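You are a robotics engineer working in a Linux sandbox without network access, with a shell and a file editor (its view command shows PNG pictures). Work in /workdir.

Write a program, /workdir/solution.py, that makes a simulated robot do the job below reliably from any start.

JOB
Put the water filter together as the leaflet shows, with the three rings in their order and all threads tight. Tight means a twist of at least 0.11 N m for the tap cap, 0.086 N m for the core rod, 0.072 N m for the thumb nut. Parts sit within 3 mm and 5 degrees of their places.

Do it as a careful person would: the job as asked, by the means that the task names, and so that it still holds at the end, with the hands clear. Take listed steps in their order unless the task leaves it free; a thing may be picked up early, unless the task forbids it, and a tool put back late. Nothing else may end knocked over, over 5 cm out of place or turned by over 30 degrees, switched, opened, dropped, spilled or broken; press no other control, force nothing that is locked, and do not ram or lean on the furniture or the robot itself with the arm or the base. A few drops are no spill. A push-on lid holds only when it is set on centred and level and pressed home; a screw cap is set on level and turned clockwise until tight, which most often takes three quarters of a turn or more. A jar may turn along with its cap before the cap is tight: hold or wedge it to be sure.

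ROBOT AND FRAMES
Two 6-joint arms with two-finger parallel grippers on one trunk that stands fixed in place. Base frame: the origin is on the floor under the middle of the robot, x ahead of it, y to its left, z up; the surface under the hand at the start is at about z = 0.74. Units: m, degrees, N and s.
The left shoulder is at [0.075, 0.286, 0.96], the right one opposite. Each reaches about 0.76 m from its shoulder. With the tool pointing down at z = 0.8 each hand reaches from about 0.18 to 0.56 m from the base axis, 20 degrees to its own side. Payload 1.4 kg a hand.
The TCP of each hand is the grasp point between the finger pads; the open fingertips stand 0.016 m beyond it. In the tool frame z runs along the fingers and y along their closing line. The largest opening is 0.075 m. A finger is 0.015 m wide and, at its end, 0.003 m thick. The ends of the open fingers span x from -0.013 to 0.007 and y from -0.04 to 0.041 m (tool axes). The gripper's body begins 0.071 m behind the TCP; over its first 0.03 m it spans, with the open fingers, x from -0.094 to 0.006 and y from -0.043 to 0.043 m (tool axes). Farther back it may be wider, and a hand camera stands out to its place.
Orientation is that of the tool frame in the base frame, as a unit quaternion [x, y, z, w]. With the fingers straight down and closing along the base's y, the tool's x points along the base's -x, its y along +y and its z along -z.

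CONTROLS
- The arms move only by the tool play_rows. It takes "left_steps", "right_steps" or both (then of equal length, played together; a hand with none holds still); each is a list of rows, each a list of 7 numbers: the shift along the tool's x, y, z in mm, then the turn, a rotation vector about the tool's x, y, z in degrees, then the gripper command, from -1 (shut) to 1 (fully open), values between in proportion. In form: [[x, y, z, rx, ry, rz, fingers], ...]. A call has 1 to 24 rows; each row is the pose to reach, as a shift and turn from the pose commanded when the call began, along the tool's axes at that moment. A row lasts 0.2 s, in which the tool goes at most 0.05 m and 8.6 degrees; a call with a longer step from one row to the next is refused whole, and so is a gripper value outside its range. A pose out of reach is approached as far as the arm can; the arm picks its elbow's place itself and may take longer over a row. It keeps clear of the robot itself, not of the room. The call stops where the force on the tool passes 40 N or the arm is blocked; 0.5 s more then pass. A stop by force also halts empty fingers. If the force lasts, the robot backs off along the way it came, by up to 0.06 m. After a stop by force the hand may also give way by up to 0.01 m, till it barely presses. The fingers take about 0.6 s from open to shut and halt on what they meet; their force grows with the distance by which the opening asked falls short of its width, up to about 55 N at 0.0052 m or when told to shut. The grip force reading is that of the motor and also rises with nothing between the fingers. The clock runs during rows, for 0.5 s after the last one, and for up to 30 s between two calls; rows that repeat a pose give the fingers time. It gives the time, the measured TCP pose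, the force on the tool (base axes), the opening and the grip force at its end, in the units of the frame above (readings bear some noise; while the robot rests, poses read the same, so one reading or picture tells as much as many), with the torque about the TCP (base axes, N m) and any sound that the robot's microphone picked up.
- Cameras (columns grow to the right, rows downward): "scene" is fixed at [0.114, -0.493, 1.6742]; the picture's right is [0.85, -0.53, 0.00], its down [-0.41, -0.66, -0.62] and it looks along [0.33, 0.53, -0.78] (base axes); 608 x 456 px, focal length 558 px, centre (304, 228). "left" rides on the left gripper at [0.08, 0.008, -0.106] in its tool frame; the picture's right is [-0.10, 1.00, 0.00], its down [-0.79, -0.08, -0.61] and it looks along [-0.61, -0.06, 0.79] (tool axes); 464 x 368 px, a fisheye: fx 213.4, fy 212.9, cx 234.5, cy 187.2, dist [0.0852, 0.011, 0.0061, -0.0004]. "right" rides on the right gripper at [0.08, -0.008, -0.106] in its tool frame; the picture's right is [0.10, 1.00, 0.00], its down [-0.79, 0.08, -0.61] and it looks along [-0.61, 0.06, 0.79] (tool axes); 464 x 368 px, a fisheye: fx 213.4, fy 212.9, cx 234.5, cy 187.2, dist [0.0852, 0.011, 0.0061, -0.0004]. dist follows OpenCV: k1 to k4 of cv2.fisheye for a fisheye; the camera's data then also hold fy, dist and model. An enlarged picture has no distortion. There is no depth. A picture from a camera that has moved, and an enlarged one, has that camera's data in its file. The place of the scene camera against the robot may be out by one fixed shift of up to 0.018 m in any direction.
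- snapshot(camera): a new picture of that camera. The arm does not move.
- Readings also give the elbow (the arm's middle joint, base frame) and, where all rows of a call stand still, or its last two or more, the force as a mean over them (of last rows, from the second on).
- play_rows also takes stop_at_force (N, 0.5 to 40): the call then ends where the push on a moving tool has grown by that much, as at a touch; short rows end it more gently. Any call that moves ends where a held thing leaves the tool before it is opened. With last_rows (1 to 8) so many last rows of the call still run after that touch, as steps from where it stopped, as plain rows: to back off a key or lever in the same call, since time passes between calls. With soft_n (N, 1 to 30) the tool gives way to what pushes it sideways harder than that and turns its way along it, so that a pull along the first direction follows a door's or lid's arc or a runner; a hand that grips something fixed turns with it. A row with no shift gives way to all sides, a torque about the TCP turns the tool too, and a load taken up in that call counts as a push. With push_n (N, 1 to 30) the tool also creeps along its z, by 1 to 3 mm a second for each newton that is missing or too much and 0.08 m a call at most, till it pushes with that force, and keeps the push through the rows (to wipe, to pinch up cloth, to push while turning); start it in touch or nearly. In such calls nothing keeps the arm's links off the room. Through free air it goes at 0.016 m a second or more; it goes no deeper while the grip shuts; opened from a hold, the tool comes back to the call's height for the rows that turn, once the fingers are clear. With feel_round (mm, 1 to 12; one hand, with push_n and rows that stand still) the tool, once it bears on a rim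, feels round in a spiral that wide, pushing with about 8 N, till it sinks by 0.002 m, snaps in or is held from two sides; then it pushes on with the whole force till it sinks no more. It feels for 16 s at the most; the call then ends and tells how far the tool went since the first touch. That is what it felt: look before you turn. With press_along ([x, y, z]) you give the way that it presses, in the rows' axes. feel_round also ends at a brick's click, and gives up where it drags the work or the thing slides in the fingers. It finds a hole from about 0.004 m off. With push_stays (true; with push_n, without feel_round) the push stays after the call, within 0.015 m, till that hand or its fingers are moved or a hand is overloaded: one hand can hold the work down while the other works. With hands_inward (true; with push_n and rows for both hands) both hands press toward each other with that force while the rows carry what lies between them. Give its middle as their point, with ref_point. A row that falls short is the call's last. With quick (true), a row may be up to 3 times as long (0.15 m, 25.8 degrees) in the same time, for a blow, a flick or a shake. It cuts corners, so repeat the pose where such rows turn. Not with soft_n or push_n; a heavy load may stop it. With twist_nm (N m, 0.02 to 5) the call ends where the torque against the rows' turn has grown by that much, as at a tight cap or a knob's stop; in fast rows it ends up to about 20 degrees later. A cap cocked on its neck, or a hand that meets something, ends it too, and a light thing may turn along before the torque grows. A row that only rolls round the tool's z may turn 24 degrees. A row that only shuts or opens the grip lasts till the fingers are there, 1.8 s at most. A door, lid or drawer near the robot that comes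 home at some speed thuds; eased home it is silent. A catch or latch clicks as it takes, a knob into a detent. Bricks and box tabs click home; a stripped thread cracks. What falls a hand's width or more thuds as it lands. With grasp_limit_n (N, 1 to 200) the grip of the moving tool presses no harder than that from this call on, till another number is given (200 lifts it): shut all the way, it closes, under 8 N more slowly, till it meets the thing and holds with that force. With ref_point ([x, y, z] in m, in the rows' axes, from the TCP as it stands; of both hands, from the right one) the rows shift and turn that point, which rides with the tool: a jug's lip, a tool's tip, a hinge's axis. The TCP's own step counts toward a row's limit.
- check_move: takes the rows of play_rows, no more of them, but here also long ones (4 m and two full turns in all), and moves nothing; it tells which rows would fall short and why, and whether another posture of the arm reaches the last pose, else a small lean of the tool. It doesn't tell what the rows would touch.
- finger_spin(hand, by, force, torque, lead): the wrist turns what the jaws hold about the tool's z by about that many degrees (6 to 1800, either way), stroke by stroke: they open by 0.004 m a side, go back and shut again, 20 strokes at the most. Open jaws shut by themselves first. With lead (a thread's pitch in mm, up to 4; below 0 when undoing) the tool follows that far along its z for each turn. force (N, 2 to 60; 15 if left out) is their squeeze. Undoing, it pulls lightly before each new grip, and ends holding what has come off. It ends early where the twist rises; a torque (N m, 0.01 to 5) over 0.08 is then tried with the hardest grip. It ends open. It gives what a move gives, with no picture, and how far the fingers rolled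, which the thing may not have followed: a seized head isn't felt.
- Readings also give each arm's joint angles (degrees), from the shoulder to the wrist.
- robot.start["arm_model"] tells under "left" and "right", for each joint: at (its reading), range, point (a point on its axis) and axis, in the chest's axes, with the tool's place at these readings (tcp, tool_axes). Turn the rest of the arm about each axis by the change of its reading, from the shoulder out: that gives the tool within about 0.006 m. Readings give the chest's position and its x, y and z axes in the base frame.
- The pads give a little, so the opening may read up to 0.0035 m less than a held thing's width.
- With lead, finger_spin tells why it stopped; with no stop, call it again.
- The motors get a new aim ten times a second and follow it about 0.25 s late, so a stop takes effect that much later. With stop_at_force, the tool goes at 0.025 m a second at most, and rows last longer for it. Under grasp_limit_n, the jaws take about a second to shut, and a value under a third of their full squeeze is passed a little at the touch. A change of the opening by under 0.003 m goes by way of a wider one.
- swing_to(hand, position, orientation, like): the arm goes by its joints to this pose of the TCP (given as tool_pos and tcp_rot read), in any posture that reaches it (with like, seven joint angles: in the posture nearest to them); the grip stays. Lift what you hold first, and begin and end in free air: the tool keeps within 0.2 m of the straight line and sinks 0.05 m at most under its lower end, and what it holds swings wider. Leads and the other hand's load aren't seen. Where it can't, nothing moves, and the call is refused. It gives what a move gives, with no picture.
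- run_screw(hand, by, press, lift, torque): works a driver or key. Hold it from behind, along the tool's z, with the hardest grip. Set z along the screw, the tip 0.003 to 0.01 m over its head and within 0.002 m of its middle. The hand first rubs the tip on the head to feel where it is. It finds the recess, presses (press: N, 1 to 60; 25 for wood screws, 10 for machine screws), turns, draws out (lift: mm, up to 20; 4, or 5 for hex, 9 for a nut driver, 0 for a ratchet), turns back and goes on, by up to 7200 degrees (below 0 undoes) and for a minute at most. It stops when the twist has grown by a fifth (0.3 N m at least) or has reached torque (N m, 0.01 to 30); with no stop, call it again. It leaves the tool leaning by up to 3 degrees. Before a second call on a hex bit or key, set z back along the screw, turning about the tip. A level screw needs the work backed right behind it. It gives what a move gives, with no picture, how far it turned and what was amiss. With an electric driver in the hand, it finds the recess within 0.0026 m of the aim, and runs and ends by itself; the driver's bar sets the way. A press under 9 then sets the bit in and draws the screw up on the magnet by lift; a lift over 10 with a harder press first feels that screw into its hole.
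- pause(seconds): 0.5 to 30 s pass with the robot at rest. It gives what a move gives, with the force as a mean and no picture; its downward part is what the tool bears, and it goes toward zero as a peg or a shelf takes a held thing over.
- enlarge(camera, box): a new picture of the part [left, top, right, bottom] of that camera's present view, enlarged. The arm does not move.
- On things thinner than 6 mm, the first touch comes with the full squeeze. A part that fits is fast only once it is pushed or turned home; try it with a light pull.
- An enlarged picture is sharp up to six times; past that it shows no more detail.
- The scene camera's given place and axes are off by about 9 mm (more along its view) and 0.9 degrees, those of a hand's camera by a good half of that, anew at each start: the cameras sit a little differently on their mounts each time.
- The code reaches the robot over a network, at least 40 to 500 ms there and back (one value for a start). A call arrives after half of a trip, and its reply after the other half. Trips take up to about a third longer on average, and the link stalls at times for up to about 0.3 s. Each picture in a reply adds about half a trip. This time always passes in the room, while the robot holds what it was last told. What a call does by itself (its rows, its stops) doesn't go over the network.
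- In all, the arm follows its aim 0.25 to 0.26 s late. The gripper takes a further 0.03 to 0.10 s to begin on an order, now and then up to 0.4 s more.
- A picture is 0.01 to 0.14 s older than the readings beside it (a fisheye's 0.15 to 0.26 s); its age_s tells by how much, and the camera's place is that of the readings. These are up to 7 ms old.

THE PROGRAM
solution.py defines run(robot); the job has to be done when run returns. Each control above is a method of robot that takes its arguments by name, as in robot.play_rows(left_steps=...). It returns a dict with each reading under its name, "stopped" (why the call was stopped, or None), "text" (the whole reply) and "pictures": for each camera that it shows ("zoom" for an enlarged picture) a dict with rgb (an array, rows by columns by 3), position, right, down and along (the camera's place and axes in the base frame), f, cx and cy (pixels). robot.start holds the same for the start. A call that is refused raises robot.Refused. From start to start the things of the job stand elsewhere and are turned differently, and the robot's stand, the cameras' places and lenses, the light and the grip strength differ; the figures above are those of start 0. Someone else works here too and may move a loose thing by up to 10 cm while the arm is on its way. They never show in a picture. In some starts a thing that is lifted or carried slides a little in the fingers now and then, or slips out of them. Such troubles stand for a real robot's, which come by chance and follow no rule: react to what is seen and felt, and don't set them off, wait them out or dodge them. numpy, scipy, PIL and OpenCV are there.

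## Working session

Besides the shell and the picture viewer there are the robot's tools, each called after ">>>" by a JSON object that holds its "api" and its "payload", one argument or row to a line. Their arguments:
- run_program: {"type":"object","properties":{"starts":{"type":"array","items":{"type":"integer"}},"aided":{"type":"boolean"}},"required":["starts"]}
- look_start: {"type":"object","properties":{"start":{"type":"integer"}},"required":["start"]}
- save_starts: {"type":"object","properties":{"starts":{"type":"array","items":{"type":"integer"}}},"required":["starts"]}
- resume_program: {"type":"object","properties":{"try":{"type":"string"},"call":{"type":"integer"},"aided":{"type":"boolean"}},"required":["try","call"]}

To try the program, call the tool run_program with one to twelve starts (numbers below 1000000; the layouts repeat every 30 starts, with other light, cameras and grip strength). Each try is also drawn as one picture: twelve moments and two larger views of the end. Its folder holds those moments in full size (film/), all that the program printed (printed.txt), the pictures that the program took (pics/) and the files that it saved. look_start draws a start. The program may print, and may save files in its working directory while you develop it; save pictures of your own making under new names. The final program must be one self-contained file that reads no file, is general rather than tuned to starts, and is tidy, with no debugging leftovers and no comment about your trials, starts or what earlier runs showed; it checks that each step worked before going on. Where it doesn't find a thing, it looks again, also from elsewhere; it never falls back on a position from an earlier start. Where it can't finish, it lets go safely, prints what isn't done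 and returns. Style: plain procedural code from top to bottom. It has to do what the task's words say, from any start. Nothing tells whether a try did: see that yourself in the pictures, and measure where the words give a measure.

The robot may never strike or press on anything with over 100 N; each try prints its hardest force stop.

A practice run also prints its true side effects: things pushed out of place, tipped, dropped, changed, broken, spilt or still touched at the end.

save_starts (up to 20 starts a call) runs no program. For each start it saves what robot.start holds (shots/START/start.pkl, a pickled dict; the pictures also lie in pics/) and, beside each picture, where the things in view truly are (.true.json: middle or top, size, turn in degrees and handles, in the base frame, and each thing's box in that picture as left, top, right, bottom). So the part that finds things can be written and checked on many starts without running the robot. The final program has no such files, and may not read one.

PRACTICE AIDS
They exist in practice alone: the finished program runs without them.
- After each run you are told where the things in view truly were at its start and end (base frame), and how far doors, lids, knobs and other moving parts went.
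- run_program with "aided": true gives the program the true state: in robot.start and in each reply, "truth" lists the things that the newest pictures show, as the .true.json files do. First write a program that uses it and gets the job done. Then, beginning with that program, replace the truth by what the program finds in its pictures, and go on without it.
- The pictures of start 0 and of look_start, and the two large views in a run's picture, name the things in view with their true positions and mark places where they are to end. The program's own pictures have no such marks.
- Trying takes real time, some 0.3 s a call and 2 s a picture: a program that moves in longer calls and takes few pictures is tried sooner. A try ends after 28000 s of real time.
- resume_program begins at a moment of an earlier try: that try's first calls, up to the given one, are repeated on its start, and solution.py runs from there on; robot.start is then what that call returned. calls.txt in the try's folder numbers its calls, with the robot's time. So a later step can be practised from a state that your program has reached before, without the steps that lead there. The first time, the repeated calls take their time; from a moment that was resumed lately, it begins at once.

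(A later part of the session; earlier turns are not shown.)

```bash
cd /workdir && cat prog/50_motion* prog/60_survey* prog/70_handle*
```

```text
# ---------------------------------------------------------------- keeping clear

def hand_balls(gap):
    """Balls (x, y, z, radius) in the tool frame that fill the fingers, the gripper's body and its camera."""
    balls = []
    for z in (14, 8, 1, -8, -18, -30, -43, -58):
        r, back = np.interp(-z, [-16, 17, 60], [1.5, 4, 13]), np.interp(-z, [-16, 62], [-8, -94])
        for x in np.linspace(7 - r, back + r, int((7 - back) / (2 * r + 3)) + 1):
            balls += [(x, side * (gap / 2 + r), z, r) for side in (-1, 1)]
    balls += [(x, y, -86, 18) for x in (-10, -44, -78) for y in (-28, 0, 28)]
    balls += [(-44, 0, -120, 36), (-44, 0, -175, 68), (20, 0, -114, 9), (40, 0, -114, 9), (60, 0, -114, 9)]
    return np.array(balls + [(88, 0, -116, 20)])


def part_balls(name, T):
    """Small balls over the outside of a part."""
    model = model_of(name)
    points = corners(model, 16)
    walls = [points * [1, 1, 0] + z * Z for z in np.arange(15, points[:, 2].max(), 15)]
    outer = np.hypot(points[:, 0], points[:, 1]) > radius(name) - 0.1
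    points = np.unique(np.vstack([points] + [wall[outer] for wall in walls]).round(), axis=0)
    return np.c_[apply(T, points), np.ones(len(points))]


def gap_to(model, T, centres, radii):
    """For each ball, its distance from the model, taken as filled down to its underside; 40 at the most."""
    out = np.full(centres.shape[:-1], 40.0)
    radii = np.broadcast_to(radii, out.shape)
    middle, size = extent(model)
    near = np.linalg.norm(centres - apply(T, middle), axis=-1) - radii < size + 40
    points = apply(inverse(T), centres[near])
    for name, at in model:
        s, p = np.array(SECTION[name], float), points - at
        r, z = np.hypot(p[:, :1], p[:, 1:2]), p[:, 2:]
        side = np.abs(r - (s[1:, 0] + s[:-1, 0]) / 2) - np.abs(np.diff(s[:, 0])) / 2
        above = np.maximum(z - np.maximum(s[1:, 1], s[:-1, 1]), -z)
        out[near] = np.minimum(out[near], np.hypot(np.maximum(side, 0), np.maximum(above, 0)).min(1) - radii[near])
    return out


def clearance(hand, q, gap, obstacles, other_tool, load=None):
    """For each set of joint angles, how far the hand, the forearm and the load stay from everything."""
    balls = hand_balls(gap) if load is None else np.vstack([hand_balls(gap), part_balls(*load)])
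    error = arms[hand]["error"]
    elbow, wrist, tool = (arm_base(hand, error) @ T for T in links(q + error[6:12]))
    centres = balls[:, :3] @ np.swapaxes(tool[..., :3, :3], -1, -2) + place(tool)[..., None, :]
    centres = np.concatenate([centres, np.linspace(place(elbow), place(wrist), 5, axis=-2)], -2)
    radii = np.r_[balls[:, 3], [40] * 5]
    least = np.where(radii > 5, centres[..., 2] - radii - TABLE - 8, 40)
    trunk = apply(inverse(arm_base(hand, error)), centres) + place(arms[hand]["base"])
    least = np.minimum(least, np.linalg.norm(np.maximum(trunk[..., ::2] - PLATFORM, 0), axis=-1) - radii)
    post = trunk - place(arms[hand]["base"])
    post = np.stack([np.hypot(post[..., 0], post[..., 1]), post[..., 2]], -1)
    least = np.minimum(least, np.linalg.norm(np.maximum(post - POST, 0), axis=-1) - radii)
    least = np.minimum(least, np.linalg.norm(centres - apply(other_tool, -100 * Z), axis=-1) - radii - 130)
    for model, T in obstacles:
        least = np.minimum(least, gap_to(model, T, centres, radii))
    return least.min(-1)


# ---------------------------------------------------------------- moving

def other_hand(hand):
    return HANDS[hand == "left"]


def note_joints(hand, T):
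    arm = arms[hand]
    arm["q"] = solve_arm(inverse(arm["base"]) @ T)
    arm["links"] = np.clip(arm.get("links", arm["q"]), arm["q"] - PLAY, arm["q"] + PLAY)


def read_pose(reply, hand):
    return pose(Rotation.from_quat(reply[hand + "_tcp_rot"]).as_matrix(), 1000 * np.array(reply[hand + "_tool_pos"]))


def note_reply(reply):
    job["reply"] = {k: v for k, v in reply.items() if k != "pictures"}
    for hand in HANDS:
        note_joints(hand, read_pose(reply, hand))
        arms[hand]["gap"] = 1000 * reply[hand + "_finger_gap"]


def play(hand, aims, gaps=None, **options):
    """Send joint aims and finger openings as rows; False if the robot stopped short."""
    arm = arms[hand]
    gaps = np.broadcast_to(arm["opening"] if gaps is None else gaps, len(aims))
    for first in range(0, len(aims), 24):
        chunk, openings = np.array(aims[first:first + 24]), gaps[first:first + 24]
        steps = inverse(links(arm["aim"])[2]) @ links(chunk)[2]
        rows = np.c_[place(steps), turn_of(steps), np.clip(2 * openings / WIDE_OPEN - 1, -1, 1)]
        reply = job["robot"].play_rows(**{hand + "_steps": rows.tolist()}, **options)
        note_reply(reply)
        arm["aim"], arm["opening"] = chunk[-1], openings[-1]
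        for aim in chunk:
            arm["trail"] = np.clip(arm["trail"], aim - LAG, aim + LAG)
        if reply["stopped"] or "out of reach" in reply["text"] or "short" in reply["text"]:
            arm.update(aim=arm["q"], trail=arm["q"], adrift=True)
            return False
    return True


def follow(hand, aims, gap=None):
    if not play(hand, aims, gap, quick=True):
        raise RuntimeError("the " + hand + " hand was stopped on its way")


def paced(way, mm, degrees, ease=0):
    """Joint angles along the way, so far apart at the most, the first and last few of them closer."""
    fine = np.vstack([np.linspace(a, b, 30) for a, b in zip(way, way[1:])])
    T = links(fine)[2]
    steps = inverse(T[:-1]) @ T[1:]
    size = np.maximum(np.linalg.norm(place(steps), axis=1) / mm, np.linalg.norm(turn_of(steps), axis=1) / degrees)
    gone = np.r_[0, np.cumsum(np.maximum(size, np.abs(np.diff(fine, axis=0)).max(1) / 1.5 / degrees) + 1e-9)]
    speed = np.convolve(np.ones(int(gone[-1]) + 1), np.ones(ease + 1))
    return np.array([np.interp(np.cumsum(speed) / speed.sum() * gone[-1], gone, joint) for joint in fine.T]).T


def find_way(hand, goal, gap):
    """Joint angles to go through, so that the hand and its load pass over everything."""
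    start, scene = arms[hand]["q"], (gap, others(), tool_at(other_hand(hand)), arms[hand]["load"])
    ends = clearance(hand, np.array([start, goal]), *scene)
    ways = [[start, goal]]
    for level in TABLE + np.arange(100, 440, 55):
        up, over = (raised(hand, q, level) for q in (start, goal))
        ways += [[start, up, goal], [start, over, goal], [start, up, over, goal]]
    best = (-np.inf, None)
    for way in ways:
        q = paced(way, 12, 5)
        tips = place(tool_at(hand, np.vstack([start, q])))
        near_ends = [end - 2 + 0.15 * np.linalg.norm(tips[1:] - tips[k], axis=1) for end, k in zip(ends, (0, -1))]
        spare = (clearance(hand, q, *scene) - np.minimum(np.minimum(*near_ends), 28)).min()
        if spare >= 0:
            return way[1:]
        best = max(best, (spare, way), key=lambda pair: pair[0])
    log("   tight way", best[0], ends)  #DEV
    if best[0] < -12:
        raise RuntimeError("the hand has no clear way")
    return best[1][1:]


def raised(hand, q, level):
    """Joint angles with the tool lifted to that level, and drawn in or leant as far as the reach demands."""
    T = tool_at(hand, q)
    inward = unit((place(arms[hand]["base"]) - place(T)) * [1, 1, 0])
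    options = joints_for(hand, shift(max(level - T[2, 3], 0) * Z + np.outer(np.arange(0, 300, 15), inward)) @ T)
    return np.clip(options[np.argmax(options[:, 2] > min(q[2], 40) - 1)], LOWEST + 1, HIGHEST - 1)


def travel(hand, T, gap=None):
    """Go to a tool pose through free air."""
    arm = arms[hand]
    gap = arm["opening"] if gap is None else gap
    goal = np.clip(joints_for(hand, T), LOWEST, HIGHEST)
    way = [arm["aim"]] + find_way(hand, goal, max(gap, arm["gap"]))
    aims = paced(way, *((45, 10) if arm["load"] else (65, 15)), ease=2)
    follow(hand, [*aims, goal], gap)
    arm["droop"] = 0
    renew_aim(hand)


def renew_aim(hand):
    """After a stop the robot's aim is not known exactly; give it anew."""
    arm = arms[hand]
    if arm.pop("adrift", False):
        aim = arm["base"] @ links(arm["aim"])[2]
        note_reply(job["robot"].swing_to(hand=hand, position=(place(aim) / 1000).tolist(),
                                         orientation=Rotation.from_matrix(aim[:3, :3]).as_quat().tolist(),
                                         like=job["reply"][hand + "_joint angles"]))


def between(start, end, mm=5.0, degrees=4.0):
    """Poses in even steps from start to end, with the fingertips on a straight line."""
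    start, end = start @ shift(TIP), end @ shift(TIP)
    move, spin = place(end) - place(start), turn_of(inverse(start) @ end)
    count = int(max(np.linalg.norm(move) / mm, np.linalg.norm(spin) / degrees)) + 1
    share = np.arange(1, count + 1)[:, None] / count
    return shift(share * move) @ start @ turn(share * spin) @ shift(-TIP)


def aims_for(hand, poses, press=0.0):
    """Aims that lead the soft joints through these poses, pressing down with so many newtons."""
    arm = arms[hand]
    path = joints_for(hand, np.array(poses))
    lead = [(arm["aim"] - arm["trail"]) / LAG]
    for step in np.diff([arm["links"], *path], axis=0):
        lead.append(np.clip(0.7 * lead[-1] + step / 0.1, -1, 1))
    heights = (tool_at(hand, path[:, None] + np.eye(7, 6)) @ shift(TIP))[..., 2, 3]
    push = np.reshape(press, (-1, 1)) * (heights[:, 6:] - heights[:, :6]) / STIFFNESS
    return np.clip(path + arm["droop"] + (LAG + PLAY) * np.array(lead[1:]) + push, LOWEST - 1, HIGHEST + 1)


def slide(hand, poses, press=0.0):
    follow(hand, aims_for(hand, poses, press))


def creep(hand, goal, tolerance, tries=4):
    """Bring the tool to a pose near by, in free air, until the readings show it there."""
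    arm = arms[hand]
    for left in range(tries, -1, -1):
        arm["droop"] = np.clip(0.4 * arm["droop"] + 0.6 * (arm["trail"] - arm["q"]), -0.7, 0.7)
        miss = apply(tool_at(hand), TIP) - apply(goal, TIP)
        trace = [*trace, miss] if left < tries else [miss]  #DEV
        if left == 0 or np.linalg.norm(miss * [1, 1, 0.5]) < tolerance:
            log("     creep", *trace)  #DEV
            return
        slide(hand, between(tool_at(hand), goal, 10))


# ---------------------------------------------------------------- looking

def look(hand, points=None, box=None):
    """A picture from this hand at rest: the whole, or enlarged around these points or to this box."""
    arm = arms[hand]
    size = np.array(arm["lens"]["mask"].shape[::-1])
    if points is not None:
        uv = np.clip(project(dict(arm["lens"], pose=camera_at(hand)), points), 0, size)
        half = np.clip(np.ptp(uv, axis=0).max() / 2, 35, 130)
        middle = np.clip((uv.min(0) + uv.max(0)) / 2, half, size - half)
        box = np.r_[middle - half, middle + half]
    for _ in range(3):
        if box is None:
            view = as_view(job["robot"].snapshot(camera=hand)["pictures"][hand])
        else:
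            view = as_view(job["robot"].enlarge(camera=hand, box=[int(edge) for edge in box])["pictures"]["zoom"])
        before = tool_at(hand, arm["q"])
        note_joints(hand, view["pose"] @ inverse(arm["given mount"]))
        if np.linalg.norm(place(tool_at(hand, arm["q"])) - place(before)) < 0.8:
            break
        log("     still moving", place(tool_at(hand, arm["q"])) - place(before))  #DEV
    view.update(hand=hand, q=arm["links"], pose=camera_at(hand), rgb=cv2.transform(view["rgb"], arm["balance"]))
    view["mask"] = hand_mask(view, arm["gap"])
    return view


def around(name, T, margin):
    """Points that enclose a part with some room to spare."""
    points = corners(model_of(name))
    return apply(T, points + margin * unit(points - points.mean(0)))


def find_fingers(hand):
    """Find where the camera truly sits on the hand, from a picture of the open fingers."""
    arm = arms[hand]
    points, tangents = [], []
    for side in (-1, 1):
        line = (FINGER + arm["gap"] / 2 * Y) * [1, side, 1]
        for a, b, count in zip(line[1:], line[2:], (20, 2, 8, 30)):
            points.append(np.linspace(a, b, count + 2)[1:-1])
            tangents.append(np.tile(unit(b - a), (count, 1)))
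    model = np.array([np.vstack(points), np.vstack(tangents)])
    view = look(hand, apply(tool_at(hand), model[0] * [1, 1.3, 1]))
    view.update(pose=arm["given mount"], mask=0 * view["mask"])
    T = search(view, model, np.eye(4), 16, np.arange(-28, 29, 4))
    T, score, _ = fit([view], model, T, (10, 0.01, 0.01), (3, 2, 1.5))
    log("  fingers", hand, place(T), round(score, 2))  #DEV
    if score > 0.5:
        arm["mount"] = inverse(T) @ arm["given mount"]
    return score > 0.5


def balance_colours(hand):
    """Take the colour cast out of this hand's pictures, so that its own fingers look neutral."""
    view = look(hand)
    own = cv2.erode(view["mask"], np.ones((15, 15)))[:260] > 0
    colour = view["rgb"][:260][own].mean(0)
    arms[hand]["balance"] = np.diag(colour.mean() / colour)


def stance(hand, x, y, z, yaw, pitch):
    """A tool pose for the right hand, or its mirror image for the left; pitch leans the fingers outward."""
    side = 1 if hand == "right" else -1
    return shift([x, side * y, TABLE + z]) @ about(Z, side * yaw) @ about(Y, 180 - pitch)


def home(hand):
    return stance(hand, *VIEWPOINTS[-1])


def rest(hand):
    """Take this hand out of the other one's way."""
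    if np.linalg.norm(place(tool_at(hand)) - place(home(hand))) > 40:
        travel(hand, home(hand))


def set_up(robot):
    job.clear()
    job.update(robot=robot, fitted=[], turned=0)
    forget_sightings()
    chest = pose(np.array(robot.start["chest axes"]).T, 1000 * np.array(robot.start["chest position"]))
    for hand, side in zip(HANDS, (1, -1)):
        lens = as_view(robot.start["pictures"][hand])
        mount = inverse(read_pose(robot.start, hand)) @ lens["pose"]
        arms[hand] = {"base": chest @ shift([60, 300 * side, 0]), "error": np.zeros(15), "lens": lens,
                      "given mount": mount, "mount": mount, "balance": np.eye(3), "opening": WIDE_OPEN,
                      "load": None, "droop": 0}
    note_reply(robot.start)
    for arm in arms.values():
        arm.update(aim=arm["q"], trail=arm["q"])


def look_round(hand):
    """Pictures of the table from all this hand's viewpoints."""
    views = []
    for viewpoint in VIEWPOINTS:
        travel(hand, stance(hand, *viewpoint), WIDE_OPEN)
        views += [look(hand), look(hand, box=(132, 20, 332, 220))]
    return views


def survey():
    """Look over the table with both hands."""
    views = []
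    first, second = sorted(HANDS, key=lambda hand: abs(tool_at(hand)[1, 3]))
    rest(second)
    for hand in (first, second):
        for viewpoint in VIEWPOINTS:
            travel(hand, stance(hand, *viewpoint), WIDE_OPEN)
            if find_fingers(hand):
                break
        else:
            raise RuntimeError("a hand camera does not show its fingers")
        balance_colours(hand)
        views += look_round(hand)
    keep("survey", views)  #DEV
    map_table(views)
    map_ground(views)
    for name in PART:
        things.setdefault(name, {"pose": np.eye(4), "state": "lost"})


# ---------------------------------------------------------------- choosing grips

def grip(name, pitch, side=1):
    """The tool's pose on a part, in the part's frame. The upper tank is taken by its wall, on either side."""
    at = side * 63.8 * (name == "upper tank") * Y + PART[name]["tips"] * Z
    return shift(at) @ about(Y, 180 - pitch) @ shift(-TIP)


def height(name):
    return corners(model_of(name))[:, 2].max()


def hover(name):
    """How far the hand rises from a part to be clear above it."""
    return max(35, height(name) - PART[name]["tips"] + 15)


def merit(hand, poses, rise, gap, obstacles, margin=1):
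    """How good each tool pose is, from there up by rise: 2 at best, below 0 where it is out of reach or collides."""
    q = joints_for(hand, np.array([shift(z * Z) @ poses for z in (0, rise / 2, rise)]))
    room = joint_room(q).min(0)
    clear = np.full(room.shape, -10.0)
    if (room > 2).any():
        clear[room > 2] = clearance(hand, q[:, room > 2], gap, obstacles, home(other_hand(hand))).min(0)
    wrist = (q[0, ..., 4] / 90) ** 2 + (q[0, ..., 5] / 120) ** 2
    value = np.minimum(room / 15, 1) * 0.6 + np.minimum(clear / 8, 1) + 0.4 - 0.2 * wrist
    return np.where((room > 2) & (clear > margin), value, -10)


def pick_merit(hand, name, T, grips, gap):
    """The merit of each grip, from each side, on a part that stands there; the fingers shun the trays' rims."""
    poses = T @ about(Z, YAWS) @ grips[:, None]
    value = merit(hand, poses, hover(name), gap, others(name) + [(model_of(name), T)] * (name == "tank"))
    if PART[name]["tips"] < 12:
        tips = np.array([place(poses @ shift(TIP + [x, y, 0])) for x in (-8, 8) for y in (-gap / 2 - 2, gap / 2 + 2)])
        value = np.where(value > 0, value * np.clip(np.abs(ground(tips) + 2).min(0) / 12, 0.1, 1), value)
    return value


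def swing_room(hand, name, grips):
    """For each grip and side, how far the hand can turn round the part on its thread: clockwise and back."""
    poses = shift(apply(things["tank"]["pose"], seat_of(name) + 3 * Z)) @ about(Z, YAWS) @ grips[:, None]
    free = merit(hand, poses, 4, PART[name]["width"] + 12, others(name), margin=6.5) > 0
    return np.array([np.cumprod([np.roll(free, way * k, 1) for k in range(1, 10)], 0).sum(0) for way in (1, -1)]) * 10


def fit_merit(hand, name, grips):
    """The merit of each grip, from each side, for putting the part in its place on the tank."""
    part = PART[name]
    poses = shift(apply(things["tank"]["pose"], seat_of(name))) @ about(Z, YAWS) @ grips[:, None]
    rise = max(part["meets"][0] + 14 - part["seat"], hover(name))
    value = merit(hand, shift(6 * Z) @ poses, rise - 6, part["width"] + 12, others(name))
    return value - (90 - swing_room(hand, name, grips).min(0)) / 40 if name in THREAD else value


def choose_grip(name, goal_merit):
    """The merit, hand, opening and grip that are best both for taking the part and for where it is to go."""
    best = (-np.inf,)
    for hand in HANDS:
        for side in (-1, 1) if name == "upper tank" else (1,):
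            grips = grip(name, PITCHES, side)
            ahead = goal_merit(hand, name, grips).max(1) - ((PITCHES - 21) / 35) ** 2
            for spare in (11, 19):
                gap = PART[name]["width"] + spare
                T = shift(place(things[name]["pose"]))
                value = pick_merit(hand, name, T, grips, gap) + ahead[:, None] + spare / 50
                i, k = np.unravel_index(value.argmax(), value.shape)
                if value[i, k] > best[0]:
                    best = value[i, k], hand, gap, about(Z, YAWS[k]) @ grips[i]
                    note = (PITCHES[i], YAWS[k], side, ahead[i])  #DEV
    log("  grip", name, *best[:3], "pitch, yaw, side, ahead", *note)  #DEV
    return best


# ---------------------------------------------------------------- taking and setting down

def sight(hand, name):
    """Look closely at a loose part; its pose, or None if it is not where it was."""
    thing, model, covers = things[name], model_of(name), others(name)
    view = look(hand, around(name, thing["pose"], 16))
    T = search(view, model, thing["pose"], 12, (-6, 0, 6), covers)
    T, score, cov = fit([view], model, T, (4, 1, 3), covers=covers)
    share, _ = colour_share(view, name, T, covers)
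    log("  sight", name, place(T) - place(thing["pose"]), turn_to_upright(T), score, share)  #DEV
    keep("sight " + name, [view], T=T)  #DEV
    if score < 0.3 or share < 0.4:
        thing.update(state="lost", mark=None)
        assign([look(hand)], [name], 0.4)
        return None
    if np.linalg.norm(place(T) - place(thing["pose"])) > 8:
        thing["mark"] = None
    thing.update(state="loose", pose=shift(place(T)) @ about(Z, heading(T[:3, 0])))
    if T[2, 3] < TABLE + 15:
        note_sighting(view, name, T, cov)
        calibrate()
    return camera_at(hand, view["q"]) @ inverse(view["pose"]) @ T


def shut(hand, name):
    """Close the fingers; whether they hold something as wide as this part."""
    play(hand, [arms[hand]["aim"]], 0, grasp_limit_n=PART[name].get("force", 24))
    log("  shut", name, arms[hand]["gap"], job["reply"][hand + "_gripper_force"], truly(name))  #DEV
    return holds(hand, name)


def holds(hand, name):
    return max(PART[name]["width"] - 4.5, 0.3) < arms[hand]["gap"] < PART[name]["width"] + 2


def rise(hand, mm):
    T = tool_at(hand)
    slide(hand, between(T, shift(mm * Z) @ T, 14))


def take(name, hand, gap, held):
    """Take hold of a part with this grip."""
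    rest(other_hand(hand))
    up = shift(hover(name) * Z)
    travel(hand, up @ shift(place(things[name]["pose"])) @ held, gap)
    T = sight(hand, name)
    if T is None:
        raise RuntimeError("the " + name + " is not where it was")
    goal = shift(place(T)) @ held
    above = shift((height(name) - PART[name]["tips"] + 6) * Z) @ goal
    creep(hand, above, 3.0, 3)
    creep(hand, goal, 1.5, 3)
    shut(hand, name)
    load = inverse(tool_at(hand)) @ shift(place(T)) @ about(Z, heading(T[:3, 0]))
    load[1, 3] = inverse(held)[1, 3]
    arms[hand]["load"] = (name, load)
    things[name].update(state="held", mark=None)
    if not holds(hand, name):
        raise RuntimeError("the fingers missed the " + name)


def let_go(hand):
    """Ease the arm, open the fingers and lift them clear."""
    arm = arms[hand]
    name, T = arm["load"][0], held_pose(hand)
    things[name].update(pose=shift(place(T)) @ about(Z, heading(T[:3, 0])), state="loose")
    play(hand, [arm["q"]] * 3, [arm["opening"], arm["opening"], PART[name]["width"] + 12])
    arm.update(load=None, droop=0)
    rise(hand, hover(name))


def lift_clear(hand):
    """Lift the held part straight up off the table, or off the tank."""
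    name, at = arms[hand]["load"][0], place(held_pose(hand))
    on_tank = np.linalg.norm((at - apply(things["tank"]["pose"], seat_of(name)))[:2]) < 20
    short = TABLE + (PART[name]["meets"][0] + 14 if on_tank else 28) - at[2]
    if short > 2:
        rise(hand, short)


def held_pose(hand):
    return tool_at(hand) @ arms[hand]["load"][1]


def carry_tank(site):
    """Lift the tank a little by its column and set it down at the site."""
    T, best = things["tank"]["pose"], (0,)
    spin = heading(site[:3, 0]) - heading(T[:3, 0])
    for hand in HANDS:
        grips = grip("tank", PITCHES)
        here = pick_merit(hand, "tank", shift(place(T)), grips, 34)
        there = pick_merit(hand, "tank", shift(place(site)) @ about(Z, spin), grips, 34)
        i, k = np.unravel_index((here + there).argmax(), here.shape)
        if here[i, k] + there[i, k] > best[0]:
            best = here[i, k] + there[i, k], hand, 34, about(Z, YAWS[k]) @ grips[i]
            log("  tank grip", *best[:3], PITCHES[i], YAWS[k])  #DEV
    if best[0] <= 0:
        raise RuntimeError("the tank is out of reach")
    hand = best[1]
    take("tank", *best[1:])
    start, end, up = tool_at(hand), site @ inverse(arms[hand]["load"][1]), shift(12 * Z)
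    slide(hand, between(start, up @ start, 3.1), press=-TANK_WEIGHT * np.linspace(0.25, 1, 4))
    log("  lifted", place(tool_at(hand)) - place(start), truly("tank"))  #DEV
    slide(hand, between(up @ start, up @ end, 14, 6), press=-TANK_WEIGHT)
    log("  over", place(tool_at(hand)) - place(end), truly("tank"))  #DEV
    slide(hand, between(up @ end, end, 1.6), press=TANK_WEIGHT * np.linspace(-1, 0.2, 8))
    log("  down", place(tool_at(hand)) - place(end), truly("tank"))  #DEV
    let_go(hand)
    if sight(hand, "tank") is None:
        raise RuntimeError("the tank is not where it was set down")


def free_spot(name, hand, keep_out):
    """The handiest place on bare table for this hand to set a part down."""
    grid = table_grid(10)
    room = ground(grid) + 15
    for model, T in others(name) + keep_out:
        for piece, at in model:
            tall = max(z for _, z in SECTION[piece])
            room = np.minimum(room, np.linalg.norm((grid - apply(T, at))[..., :2], axis=2) - radius(piece) - tall / 3)
    reach = np.linalg.norm((grid - place(arms[hand]["base"]))[..., :2], axis=2)
    cost = (np.linalg.norm(grid - place(things[name]["pose"]), axis=2) / 4 + np.maximum(np.abs(reach - 370) - 70, 0)
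            + 3 * np.maximum(280 - grid[..., 0], 0) + 20 * np.maximum(radius(name) + 35 - room, 0))
    return shift([*grid.reshape(-1, 3)[cost.argmin(), :2], TABLE])


def set_down(hand, name, spot):
    """Stand the held part on the table."""
    held, gap = upright_hold(hand, spot), PART[name]["width"] + 14
    lift_clear(hand)
    goal = spot @ about(Z, YAWS[pick_merit(hand, name, spot, held[None], gap)[0].argmax()]) @ held
    travel(hand, shift(22 * Z) @ goal)
    creep(hand, shift(10 * Z) @ goal, 3, 1)
    slide(hand, between(shift(10 * Z) @ goal, shift(-3 * Z) @ goal, 4))
    let_go(hand)
    if sight(hand, name) is None:
        raise RuntimeError("the " + name + " does not stand where it was set down")


def park(name, keep_out):
    """Move a part to a free place that is easy to reach."""
    places = {hand: free_spot(name, hand, keep_out) for hand in HANDS}
    gap = PART[name]["width"] + 14
    value, hand, *how = choose_grip(name, lambda hand, _, grips: pick_merit(hand, name, places[hand], grips, gap))
    if value < 0:
        raise RuntimeError("the " + name + " is out of reach")
    log("  park", name, hand, place(places[hand]))  #DEV
    take(name, hand, *how)
    set_down(hand, name, places[hand])


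def tank_way(site):
    """The room that the tank needs on its way to the site."""
    return [(model_of("tank"), T) for T in between(things["tank"]["pose"], site, 15, 8)]


def in_the_way(site):
    """The loose parts that have to make room before the tank can go to the site."""
    found = []
    for name, thing in things.items():
        spare = [np.linalg.norm((place(thing["pose"]) - apply(T, at))[:2]) - radius(piece) - radius(name)
                 for model, T in tank_way(site) for piece, at in model]
        if name != "tank" and (min(spare) < 18 or spare[-1] < 35):
            found.append(name)
    return found


def choose_site():
    """Where the tank is best worked on: on bare table near both arms, with its tap towards the right one."""
    grid = table_grid(10)
    left, right = (np.linalg.norm((grid - place(arms[hand]["base"]))[..., :2], axis=2) for hand in HANDS)
    cost = (np.maximum(np.maximum(left, right), 420) + 2 * np.maximum(340 - grid[..., 0], 0)
            + 5 * np.maximum(370 - right, 0) + 3 * np.maximum(100 - ground(grid), 0)
            + 20 * np.maximum(85 - ground(grid), 0)).ravel()
    sites = []
    for k in np.argsort(cost)[:30]:
        at = np.r_[grid.reshape(-1, 3)[k, :2], TABLE]
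        site = shift(at) @ about(Z, heading(place(arms["right"]["base"]) - at))
        sites.append((cost[k] + 25 * len(in_the_way(site)), site))
    return min(sites, key=lambda pair: pair[0])[1]


def hemmed_in(site):
    """The loose parts that would be hard to take with the tank at the site."""
    start, things["tank"]["pose"] = things["tank"]["pose"], site
    near = [name for name, thing in things.items() if 0 < np.linalg.norm(place(thing["pose"]) - place(site)) < 200]
    found = [name for name in near if choose_grip(name, fit_merit)[0] < 3.3]
    things["tank"]["pose"] = start
    return found


def place_tank():
    """Bring the tank to where both hands can reach its top."""
    site = choose_site()
    log("site", place(site), in_the_way(site))  #DEV
    for name in dict.fromkeys(in_the_way(site) + hemmed_in(site)):
        park(name, tank_way(site))
    if len(between(things["tank"]["pose"], site, 20, 8)) > 1:
        carry_tank(site)
```

```bash
cd /workdir && cat prog/80_fit* prog/85_run* prog/90_dev*; cat tools/build.py tools/t_plan.py tools/tail.sh tools/sub.py
```

```text
# ---------------------------------------------------------------- fitting

def see_tank(views, covers=()):
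    """The tank's pose as these pictures of one hand show it; the first of them is a whole one."""
    model, covers, T = model_of("tank"), [*covers, *others("tank")], things["tank"]["pose"]
    for anywhere in (False, True):
        if anywhere:
            T = tap_way(views[:1], spots(views[:1], "tank", 1)[0])
        T = fit(views[:1], model, T, (8, 1, 5), (5, 3, 2), covers)[0]
        T, score, _ = fit(views, model, T, (5, 1, 3), (3, 2, 1.2, 0.8), covers)
        log("  see tank", place(T) - place(things["tank"]["pose"]), turn_to_upright(T), heading(T[:3, 0]), score)  #DEV
        if score > 0.36 and lean(T) < 4:
            things["tank"].update(pose=on_table(T), mark=None)
            return T
    keep("lost tank", views)  #DEV
    things["tank"]["state"] = "lost"
    raise RuntimeError("the tank is not where it was")


def line_up(hand, name):
    """Look at the held part and at its place together; the tank's pose as this hand sees it."""
    model, T = model_of(name), held_pose(hand)
    close = around(name, T, 8)
    views = [look(hand), look(hand, np.vstack([close, close - 25 * Z]))]
    tips, best = tool_at(hand) @ shift(TIP), (0, T)
    for tilt in (0, -10, 10, -22, 22):
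        if best[0] < 0.5:
            start = search(views[1], model, tips @ about(Y, tilt) @ inverse(tips) @ T, 10, (-6, 0, 6))
            found, score, _ = fit(views[1:], model, start, (3, 3, 0.01))
            best = max(best, (score, found), key=lambda pair: pair[0])
    score, T = best
    log("  line up", name, "in hand", place(T) - place(held_pose(hand)), turn_to_upright(T), score)  #DEV
    if score < 0.3:
        keep("unseen " + name, views)  #DEV
        raise RuntimeError("the " + name + " is not seen in the fingers")
    arms[hand]["load"] = (name, inverse(tool_at(hand)) @ T)
    tank = see_tank(views, [(model, T)])
    log("  seen", off_seat(hand, name, tank), truly(name))  #DEV
    keep("line " + name, views, T=T, tank=tank)  #DEV
    return tank


def upright_hold(hand, tank):
    """The tool's pose, turned no more than it takes, that stands the held part at the origin parallel to the tank."""
    T = held_pose(hand)
    return turn(np.degrees(np.cross(T[:3, 2], tank[:3, 2]))) @ shift(-place(T)) @ tool_at(hand)


def off_seat(hand, name, tank):
    """The held part's offset from the axis of its place, and its height on the tank."""
    return place(inverse(tank) @ held_pose(hand)) - seat_of(name) * [1, 1, 0]


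def over_seat(hand, name, tank, level):
    """The tool pose that holds the part on the axis of its place, at this height on the tank."""
    return shift(apply(tank, seat_of(name) * [1, 1, 0] + level * Z)) @ upright_hold(hand, tank)


def lower(hand, name, tank, level, mm):
    """Lower the held part along that axis; whether it got down to this height."""
    start, end = (over_seat(hand, name, tank, z) for z in (off_seat(hand, name, tank)[2], level))
    slide(hand, between(start, end, mm))
    log("  lower", level, off_seat(hand, name, tank), truly(name))  #DEV
    return off_seat(hand, name, tank)[2] < level + 3.5


def enter(hand, name, mouth, bottom):
    """Line the held part up with the narrow place at this height and lead it in; where it catches, try anew."""
    for aside in ((0, 0), (0, 0), (1.3, 0), (-1.3, 0), (0, 1.3), (0, -1.3), (2.6, 0), (-2.6, 0)):
        tank = line_up(hand, name)
        forward = heading(-tool_at(hand)[:3, 0])
        aim = shift(about(Z, forward)[:3, :2] @ aside) @ tank
        creep(hand, over_seat(hand, name, aim, mouth + 3), 1.0, 4)
        log("  above", aside, off_seat(hand, name, tank), truly(name))  #DEV
        if lower(hand, name, aim, max(mouth - 7, bottom - 0.5), 2.5):
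            return tank
        keep("stuck " + name, [look(hand, around(name, held_pose(hand), 15))])  #DEV
        slide(hand, between(tool_at(hand), over_seat(hand, name, tank, mouth + 5), 3))
    raise RuntimeError("the " + name + " does not go into its place")


def insert(hand, name):
    """Carry the held part to the tank and lower it into its place, or onto its thread."""
    meets, tank = PART[name]["meets"], things["tank"]["pose"]
    bottom = PART[name]["seat"] + thread_left(name)
    held = upright_hold(hand, tank)
    lift_clear(hand)
    value = fit_merit(hand, name, held[None])[0]
    if value.max() < -2:
        set_down(hand, name, free_spot(name, hand, []))
        raise RuntimeError("the " + name + " has slid in the fingers")
    above = shift(apply(tank, seat_of(name) * [1, 1, 0] + (meets[0] + 16) * Z))
    travel(hand, above @ about(Z, YAWS[value.argmax()]) @ held)
    tank = line_up(hand, name)
    creep(hand, over_seat(hand, name, tank, meets[0] + 5), 2, 2)
    if len(meets) > 1 and not lower(hand, name, tank, meets[1] + 5, 6):
        raise RuntimeError("the " + name + " catches on the way to its place")
    tank = enter(hand, name, meets[-1], bottom)
    for shake in (0, 2, 4):
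        if shake:
            circle = about(Z, np.arange(12) * 67)[:, :3, 0] * shake * np.sin(np.linspace(0.4, np.pi, 12))[:, None]
            slide(hand, shift(circle) @ over_seat(hand, name, tank, off_seat(hand, name, tank)[2] + 1))
        if off_seat(hand, name, tank)[2] < bottom + 2 or lower(hand, name, tank, bottom, 6):
            slide(hand, [over_seat(hand, name, tank, bottom - 0.5)] * 2, press=2.5)
            log("  pressed", off_seat(hand, name, tank), truly(name))  #DEV
            return
    keep("stuck " + name, [look(hand), look(hand, around(name, held_pose(hand), 20))])  #DEV
    raise RuntimeError("the " + name + " does not go all the way down")


def thread_left(name):
    """How far the part still has to sink on its thread."""
    _, pitch, length = THREAD.get(name, (0, 0, 0))
    return np.clip(length - job["turned"], 0, length) * pitch / 360


def wind(hand, name, goal):
    """Turn the held part, stroke by stroke, until it is so many degrees down its thread; False if it sticks before."""
    arm, gap = arms[hand], PART[name]["width"] + 12
    tight, pitch, length = THREAD[name]
    way, stops = np.sign(goal - job["turned"]), 0
    centre = apply(things["tank"]["pose"], seat_of(name))
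    fresh = grip(name, PITCHES[np.abs(PITCHES - pitch_of(tool_at(hand))).argmin()])
    room = swing_room(hand, name, fresh[None])[:, 0]
    best = (room.min(0) + room.sum(0)).argmax()
    middle, (last, first) = YAWS[best], (np.maximum(room[:, best], 20) * [-1, 1])[::int(way)]
    angle = swung(hand, middle)
    held = about(Z, -middle - angle) @ upright_hold(hand, np.eye(4))
    held[2, 3] = tool_at(hand)[2, 3] - centre[2] - thread_left(name)
    arm["droop"] = 0
    log("  wind", goal, middle, first, last, angle, pitch_of(fresh))  #DEV
    while way * (goal - job["turned"]) > 5 and stops < 3:
        if way * (angle - last) < 12:
            held = fresh
            back = about(Z, middle + np.linspace(angle, first, int(abs(first - angle) / 20) + 2)[1:])
            aims = aims_for(hand, shift(centre + thread_left(name) * Z) @ back @ held)
            follow(hand, [arm["aim"], *aims], gap)
            renew_aim(hand)
            angle = first
            log("     back", place(tool_at(hand) @ inverse(held)) - centre - thread_left(name) * Z)  #DEV
            if not shut(hand, name):
                raise RuntimeError("the fingers missed the " + name + " on its thread")
        free = length - 30 - job["turned"] if way > 0 else 360
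        slow = free < 5 or stops > 0
        size = min(abs(angle - last), abs(goal - job["turned"]), 60 if slow else free)
        steps = way * np.linspace(0, size, int(size / (4 if slow else 13)) + 3)[1:]
        sunk = centre + np.outer(thread_left(name) - steps * pitch / 360, Z)
        press = -1 if way < 0 else 8 if slow and name != "cap" else 3 if job["turned"] < 150 else 1.5
        aims = aims_for(hand, shift(sunk) @ about(Z, middle + angle - steps) @ held, press * (steps != steps[-1]))
        ran = play(hand, aims, quick=True, twist_nm=0.15 if way > 0 else 0.4)
        gone = angle - swung(hand, middle)
        angle, job["turned"] = angle - gone, job["turned"] + gone
        stops = 0 if ran else 1 + stops * (abs(gone) < 8)
        log("  stroke", job["turned"], ran, job["reply"][hand + "_ft_torque"][2], place(tool_at(hand) @ inverse(held)) - centre - thread_left(name) * Z, truly(name))  #DEV
        if not holds(hand, name):
            raise RuntimeError("the fingers have lost the " + name)
    return stops < 3


def swung(hand, middle):
    """How far the hand faces to the left of this heading."""
    return (heading(tool_at(hand)[:3, 1]) + 90 - middle) % 360 - 180


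def screw(hand, name):
    """Turn the held part clockwise until it is tight; if it is cocked on its thread, take it off again."""
    length = THREAD[name][2]
    tank = line_up(hand, name)
    if job["turned"] == 0 and np.linalg.norm(off_seat(hand, name, tank)[:2]) > 3:
        raise RuntimeError("the " + name + " is not centred on its thread")
    cocking(hand, name)  #DEV
    if wind(hand, name, max(length, job["turned"]) + 360):
        raise RuntimeError("the " + name + " does not get tight")
    if name == "nut" and job["turned"] > 500: job["turned"] = length  #DEV
    if job["turned"] < length - 90:
        unscrew(hand, name)
        raise RuntimeError("the " + name + " was cocked on its thread")


def unscrew(hand, name):
    """Turn the held part back until a light pull lifts it off its thread."""
    for beyond in (30, 120, 240):
        wind(hand, name, -beyond)
        rise(hand, 7)
        if off_seat(hand, name, line_up(hand, name))[2] > PART[name]["seat"] + thread_left(name) + 3:
            job["turned"] = 0
            return
        rise(hand, -7)
    raise RuntimeError("the " + name + " does not come off its thread")


def sits(hand, name):
    """Whether the hand's pictures show the part in its place."""
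    model = model_of(name)
    views = [look(hand), look(hand, around(name, things["tank"]["pose"] @ shift(seat_of(name)), 20))]
    tank = see_tank(views, [(model, things["tank"]["pose"] @ shift(seat_of(name)))])
    covers = [(model_of("tank"), tank)]
    T, score, _ = fit(views[1:], model, tank @ shift(seat_of(name)), (2, 1, 0.01), covers=covers)
    log("  sits", name, place(inverse(tank) @ T) - seat_of(name), turn_to_upright(T), score, truly(name))  #DEV
    keep("done " + name, views, tank=tank, T=T)  #DEV
    return True


def put_on(name):
    """Take a part, fit it and see that it sits."""
    if things[name]["state"] != "held":
        value, *how = choose_grip(name, fit_merit)
        if value < 2.5:
            park(name, [])
            value, *how = choose_grip(name, fit_merit)
        if value < 0:
            raise RuntimeError("no hand can fit the " + name)
        take(name, *how)
    hand = next(hand for hand in HANDS if arms[hand]["load"])
    if job["turned"] == 0:
        insert(hand, name)
    if name in THREAD:
        screw(hand, name)
    let_go(hand)
    if not sits(hand, name):
        things[name]["state"] = "lost"
        raise RuntimeError("the " + name + " does not sit in its place")
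    job["fitted"].append(name)
    job["turned"] = 0
    del things[name]


# ---------------------------------------------------------------- the job

def find_again(name):
    """Look for a lost part from all viewpoints, with the nearer hand first."""
    last = things[name]
    for hand in sorted(HANDS, key=lambda hand: np.linalg.norm(place(arms[hand]["base"]) - place(last["pose"]))):
        rest(other_hand(hand))
        assign(look_round(hand), [name])
        if things[name]["state"] != "lost":
            return
    raise RuntimeError("the " + name + " is nowhere in sight")


def recover():
    """After a mishap, free the hands that have lost their load and find what is lost."""
    for hand in HANDS:
        if arms[hand]["load"] and not holds(hand, arms[hand]["load"][0]):
            name = arms[hand]["load"][0]
            let_go(hand)
            things[name]["state"] = "lost"
            sight(hand, name)
    for name in list(things):
        if things[name]["state"] == "lost":
            find_again(name)


def persist(step, *what):
    """Do a step, and try it again where something goes wrong."""
    for tries_left in range(5, -1, -1):
        try:
            recover()
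            return step(*what)
        except (RuntimeError, job["robot"].Refused) as trouble:
            log("TROUBLE", trouble)  #DEV
            keep("trouble")  #DEV
            if not tries_left:
                raise


def run(robot):
    set_up(robot)
    try:
        persist(survey)
        keep("mapped")  #DEV
        persist(place_tank)
        keep("carried")  #DEV
        for name in list(PART)[1:]:
            persist(put_on, name)
            log("DONE", name, truly(name))  #DEV
    except (RuntimeError, robot.Refused) as trouble:
        print("Stopped because " + str(trouble) + ". Not fitted:", ", ".join(list(PART)[1 + len(job["fitted"]):]))
    for hand in HANDS:
        rest(hand)


import pickle, sys, time, traceback, base64, zlib
np.set_printoptions(precision=1, suppress=True, linewidth=200)
NM={'tap plunger':'plunger','tap cap':'cap','thumb nut':'nut','core rod':'rod','mineral ring':'red ring','sand ring':'yellow ring','carbon ring':'black ring','gasket':'gasket','end plate':'plate','ceramic sleeve':'sleeve','filter deck':'deck','filter lid':'lid','upper tank':'upper tank','lower tank':'tank'}
DEV={'n':0,'truth':{},'f':None,'t':0,'k':0}
def true_pose(t):
    p=np.array(t['centre'])*1000;p[2]=t['foot_top_z'][0]*1000
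    if t['name']=='lower tank':return shift(p)@about(Z,t['yaw']-90)@shift(-23*X)
    return shift(p)
def truly(n):
    t=DEV['truth'].get(n)
    if not t:return ''
    k=DEV['truth']['tank']
    return f"T {place(inverse(true_pose(k))@true_pose(t))-seat_of(n)*[1,1,0]} rel {(t['yaw']-k['yaw'])%360:.0f} tilt {t['tilt']} tank {place(true_pose(k))[:2].round().astype(int)} {k['yaw']:.0f}/{k['tilt']}"
def log(*a):
    print(f"[{DEV['n']} {DEV['t']:.0f}]",*[round(float(x),2) if isinstance(x,(float,np.floating)) else x for x in a],file=DEV['f'],flush=True)
def state():
    return dict(job={k:v for k,v in job.items() if k!='robot'},arms={h:dict(a,lens=dict(a['lens'],rgb=None)) for h,a in arms.items()},things=things,truth=DEV['truth'],n=DEV['n'])
def keep(tag,views=(),**more):
    pickle.dump(dict(state(),views=[dict({k:x for k,x in v.items() if k not in('soft',)},rgb=cv2.imencode('.png',v['rgb'])[1],mask=cv2.imencode('.png',v['mask'])[1]) for v in views],**more),open(f"k{DEV['n']:04d}_{tag.replace(' ','_')}.pkl",'wb'))
class Spy:
    def __init__(s,r):s.r=r;s.start=r.start;s.Refused=r.Refused;s.see(r.start)
    def see(s,r):
        for t in r.get('truth',[]):
            if t['name'] in NM:DEV['truth'][NM[t['name']]]=t
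        DEV['t']=r.get('time',DEV['t'])
    def __getattr__(s,name):
        def f(**kw):
            r=getattr(s.r,name)(**kw);DEV['n']+=1;s.see(r)
            ex=[l for l in r['text'].split('\n') if not l.startswith(('left_','right_','time','chest','taken','left joints','right joints')) and 'times; it' not in l]
            if (ex or r['stopped']) and name!='check_move':log('  ##',name,ex)
            return r
        return f
def run(robot):
    DEV['f']=open('out.txt','w');t0=time.time();robot=Spy(robot)
    try:
        if STATE:
            st=min(pickle.loads(zlib.decompress(base64.b64decode(STATE))),key=lambda d:sum(np.linalg.norm(np.subtract(d['job']['reply'][h+'_tool_pos'],robot.start[h+'_tool_pos'])) for h in HANDS));job.update(st['job'],robot=robot);arms.update(st['arms']);things.update(st['things']);DEV['n']=st['n'];DEV['truth']={**st['truth'],**DEV['truth']}
        experiment(robot)
    except Exception:
        log(traceback.format_exc());keep('crash')
    log('real',time.time()-t0,'cpu',time.process_time())
# build.py EXP.py [state.pkl ...] -> dev solution.py (state chosen by tool position) ; build.py final -> clean solution.py
import sys,glob,pickle,zlib,base64
src=''.join(open(f).read() for f in sorted(glob.glob('/workdir/prog/[0-8]*.py')))
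if sys.argv[1]=='final':
    src=''.join(l for l in src.splitlines(True) if not l.rstrip().endswith('#DEV'))
else:
    st='';ds=[]
    for f in sys.argv[2:]:
        d=pickle.load(open(f,'rb'));d.pop('views',None);ds.append(d);print(f,'resume at call',d['n'])
    if ds:st=base64.b64encode(zlib.compress(pickle.dumps(ds))).decode()
    src=src.replace('def run(robot):','def run_job(robot):')+open('/workdir/prog/90_dev.py').read()+f'STATE={st!r}\n'+open(sys.argv[1]).read()
compile(src,'s','exec');open('/workdir/solution.py','w').write(src);print(len(src.splitlines()),'lines')
# planner check on the true layouts, without motion
from dev import *
import dev
restore('runs/009_start12/k*mapped.pkl')
def layout(s):
    TT={}
    for f in glob.glob(f'shots/{s}/pics/*.true.json'):
        for t in json.load(open(f))['things']:TT[t['name']]=t
    things.clear();job['fitted']=[]
    for n,t in TT.items():
        if n in NM:things[NM[n]]=dict(pose=true_pose(t),state='loose',mark=None)
    g=table_grid(4);bare=np.ones(g.shape[:2],np.uint8)
    TT.setdefault('grey tray',dict(centre=[.48,-.156,0],size=[.25,.3]))
    for n in('green tray','grey tray'):
        c=np.array(TT[n]['centre'])*1000;z=np.array(TT[n]['size'])*500
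        bare[(abs(g[...,0]-c[0])<z[1]+2)&(abs(g[...,1]-c[1])<z[0]+2)]=0
    k=place(things['tank']['pose']);bare[(g[...,0]>k[0]+170)&(abs(g[...,1]-k[1])<210)]=0;bare[g[...,0]<185]=0;bare[abs(g[...,1])>620]=0
    job["ground"] = 4 * (cv2.distanceTransform(bare, cv2.DIST_L2, 5) - cv2.distanceTransform(1 - bare, cv2.DIST_L2, 5))
if __name__=='__main__':
  for s in map(int,sys.argv[1:]):
    layout(s);L=[];dev.log=lambda *a:L.append(a);t=time.time()
    site=choose_site();bl=list(dict.fromkeys(in_the_way(site)+hemmed_in(site)));print(s,place(site)[:2],round(time.time()-t,1),end=' ')
    def parked(n,ko):
        P={h:free_spot(n,h,ko) for h in HANDS};v,h,*_=choose_grip(n,lambda h,_,g:pick_merit(h,n,P[h],g,PART[n]['width']+14));things[n]['pose']=P[h];print('PARK',n,h[0],round(v,1),place(P[h])[:2],end=' ')
    for n in bl:parked(n,tank_way(site))
    def stop(*a):raise StopIteration
    dev.take=stop
    try:carry_tank(site)
    except StopIteration:print('tank',round(L[-1][1],1),L[-1][2][0],*L[-1][4:],end='; ')
    except RuntimeError as e:print(e)
    things['tank']['pose']=site
    for n in list(PART)[1:]:
        v,h,gap,g=choose_grip(n,fit_merit)
        if v<2.5:parked(n,[]);v,h,gap,g=choose_grip(n,fit_merit)
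        if v<3.5:print(n,h[0],round(v,1),*L[-1][-4:-2],end='; ')
        if n in THREAD:
            e=swing_room(h,n,g[None])[:,0];e=e[:,(e.min(0)+e.sum(0)).argmax()];print(n,h[0],round(pitch_of(g)),'stroke',e.sum(),end='; ')
        job['fitted'].append(n);del things[n]
    print()
#!/bin/bash
# tail.sh RUN N : last N useful lines
grep -vE "candidate|still moving|^  File|^    |Traceback|torque grew" runs/$1/out.txt | sed -E 's/TRUE [a-z ]+\[[^]]*\] in tank/T/; s/ +/ /g; s/\[ /[/g; s/ \]/]/g' | tail -$2 | cut -c1-${3:-170}
def sub(f,*pairs):
    s=open('/workdir/prog/'+f).read()
    for a,b in pairs:
        assert s.count(a)==1,(f,a,s.count(a));s=s.replace(a,b)
    open('/workdir/prog/'+f,'w').write(s)
def redef(f,name,text):
    import re
    s=open('/workdir/prog/'+f).read();a=s.index('def '+name+'(');m=re.search(r'\n\n\n(?=\S)',s[a:]);b=a+m.start() if m else len(s.rstrip('\n'))
    s=s[:a]+text.strip('\n')+s[b:] if text else s[:a]+s[b+3:]
    open('/workdir/prog/'+f,'w').write(s.rstrip('\n')+'\n')
```

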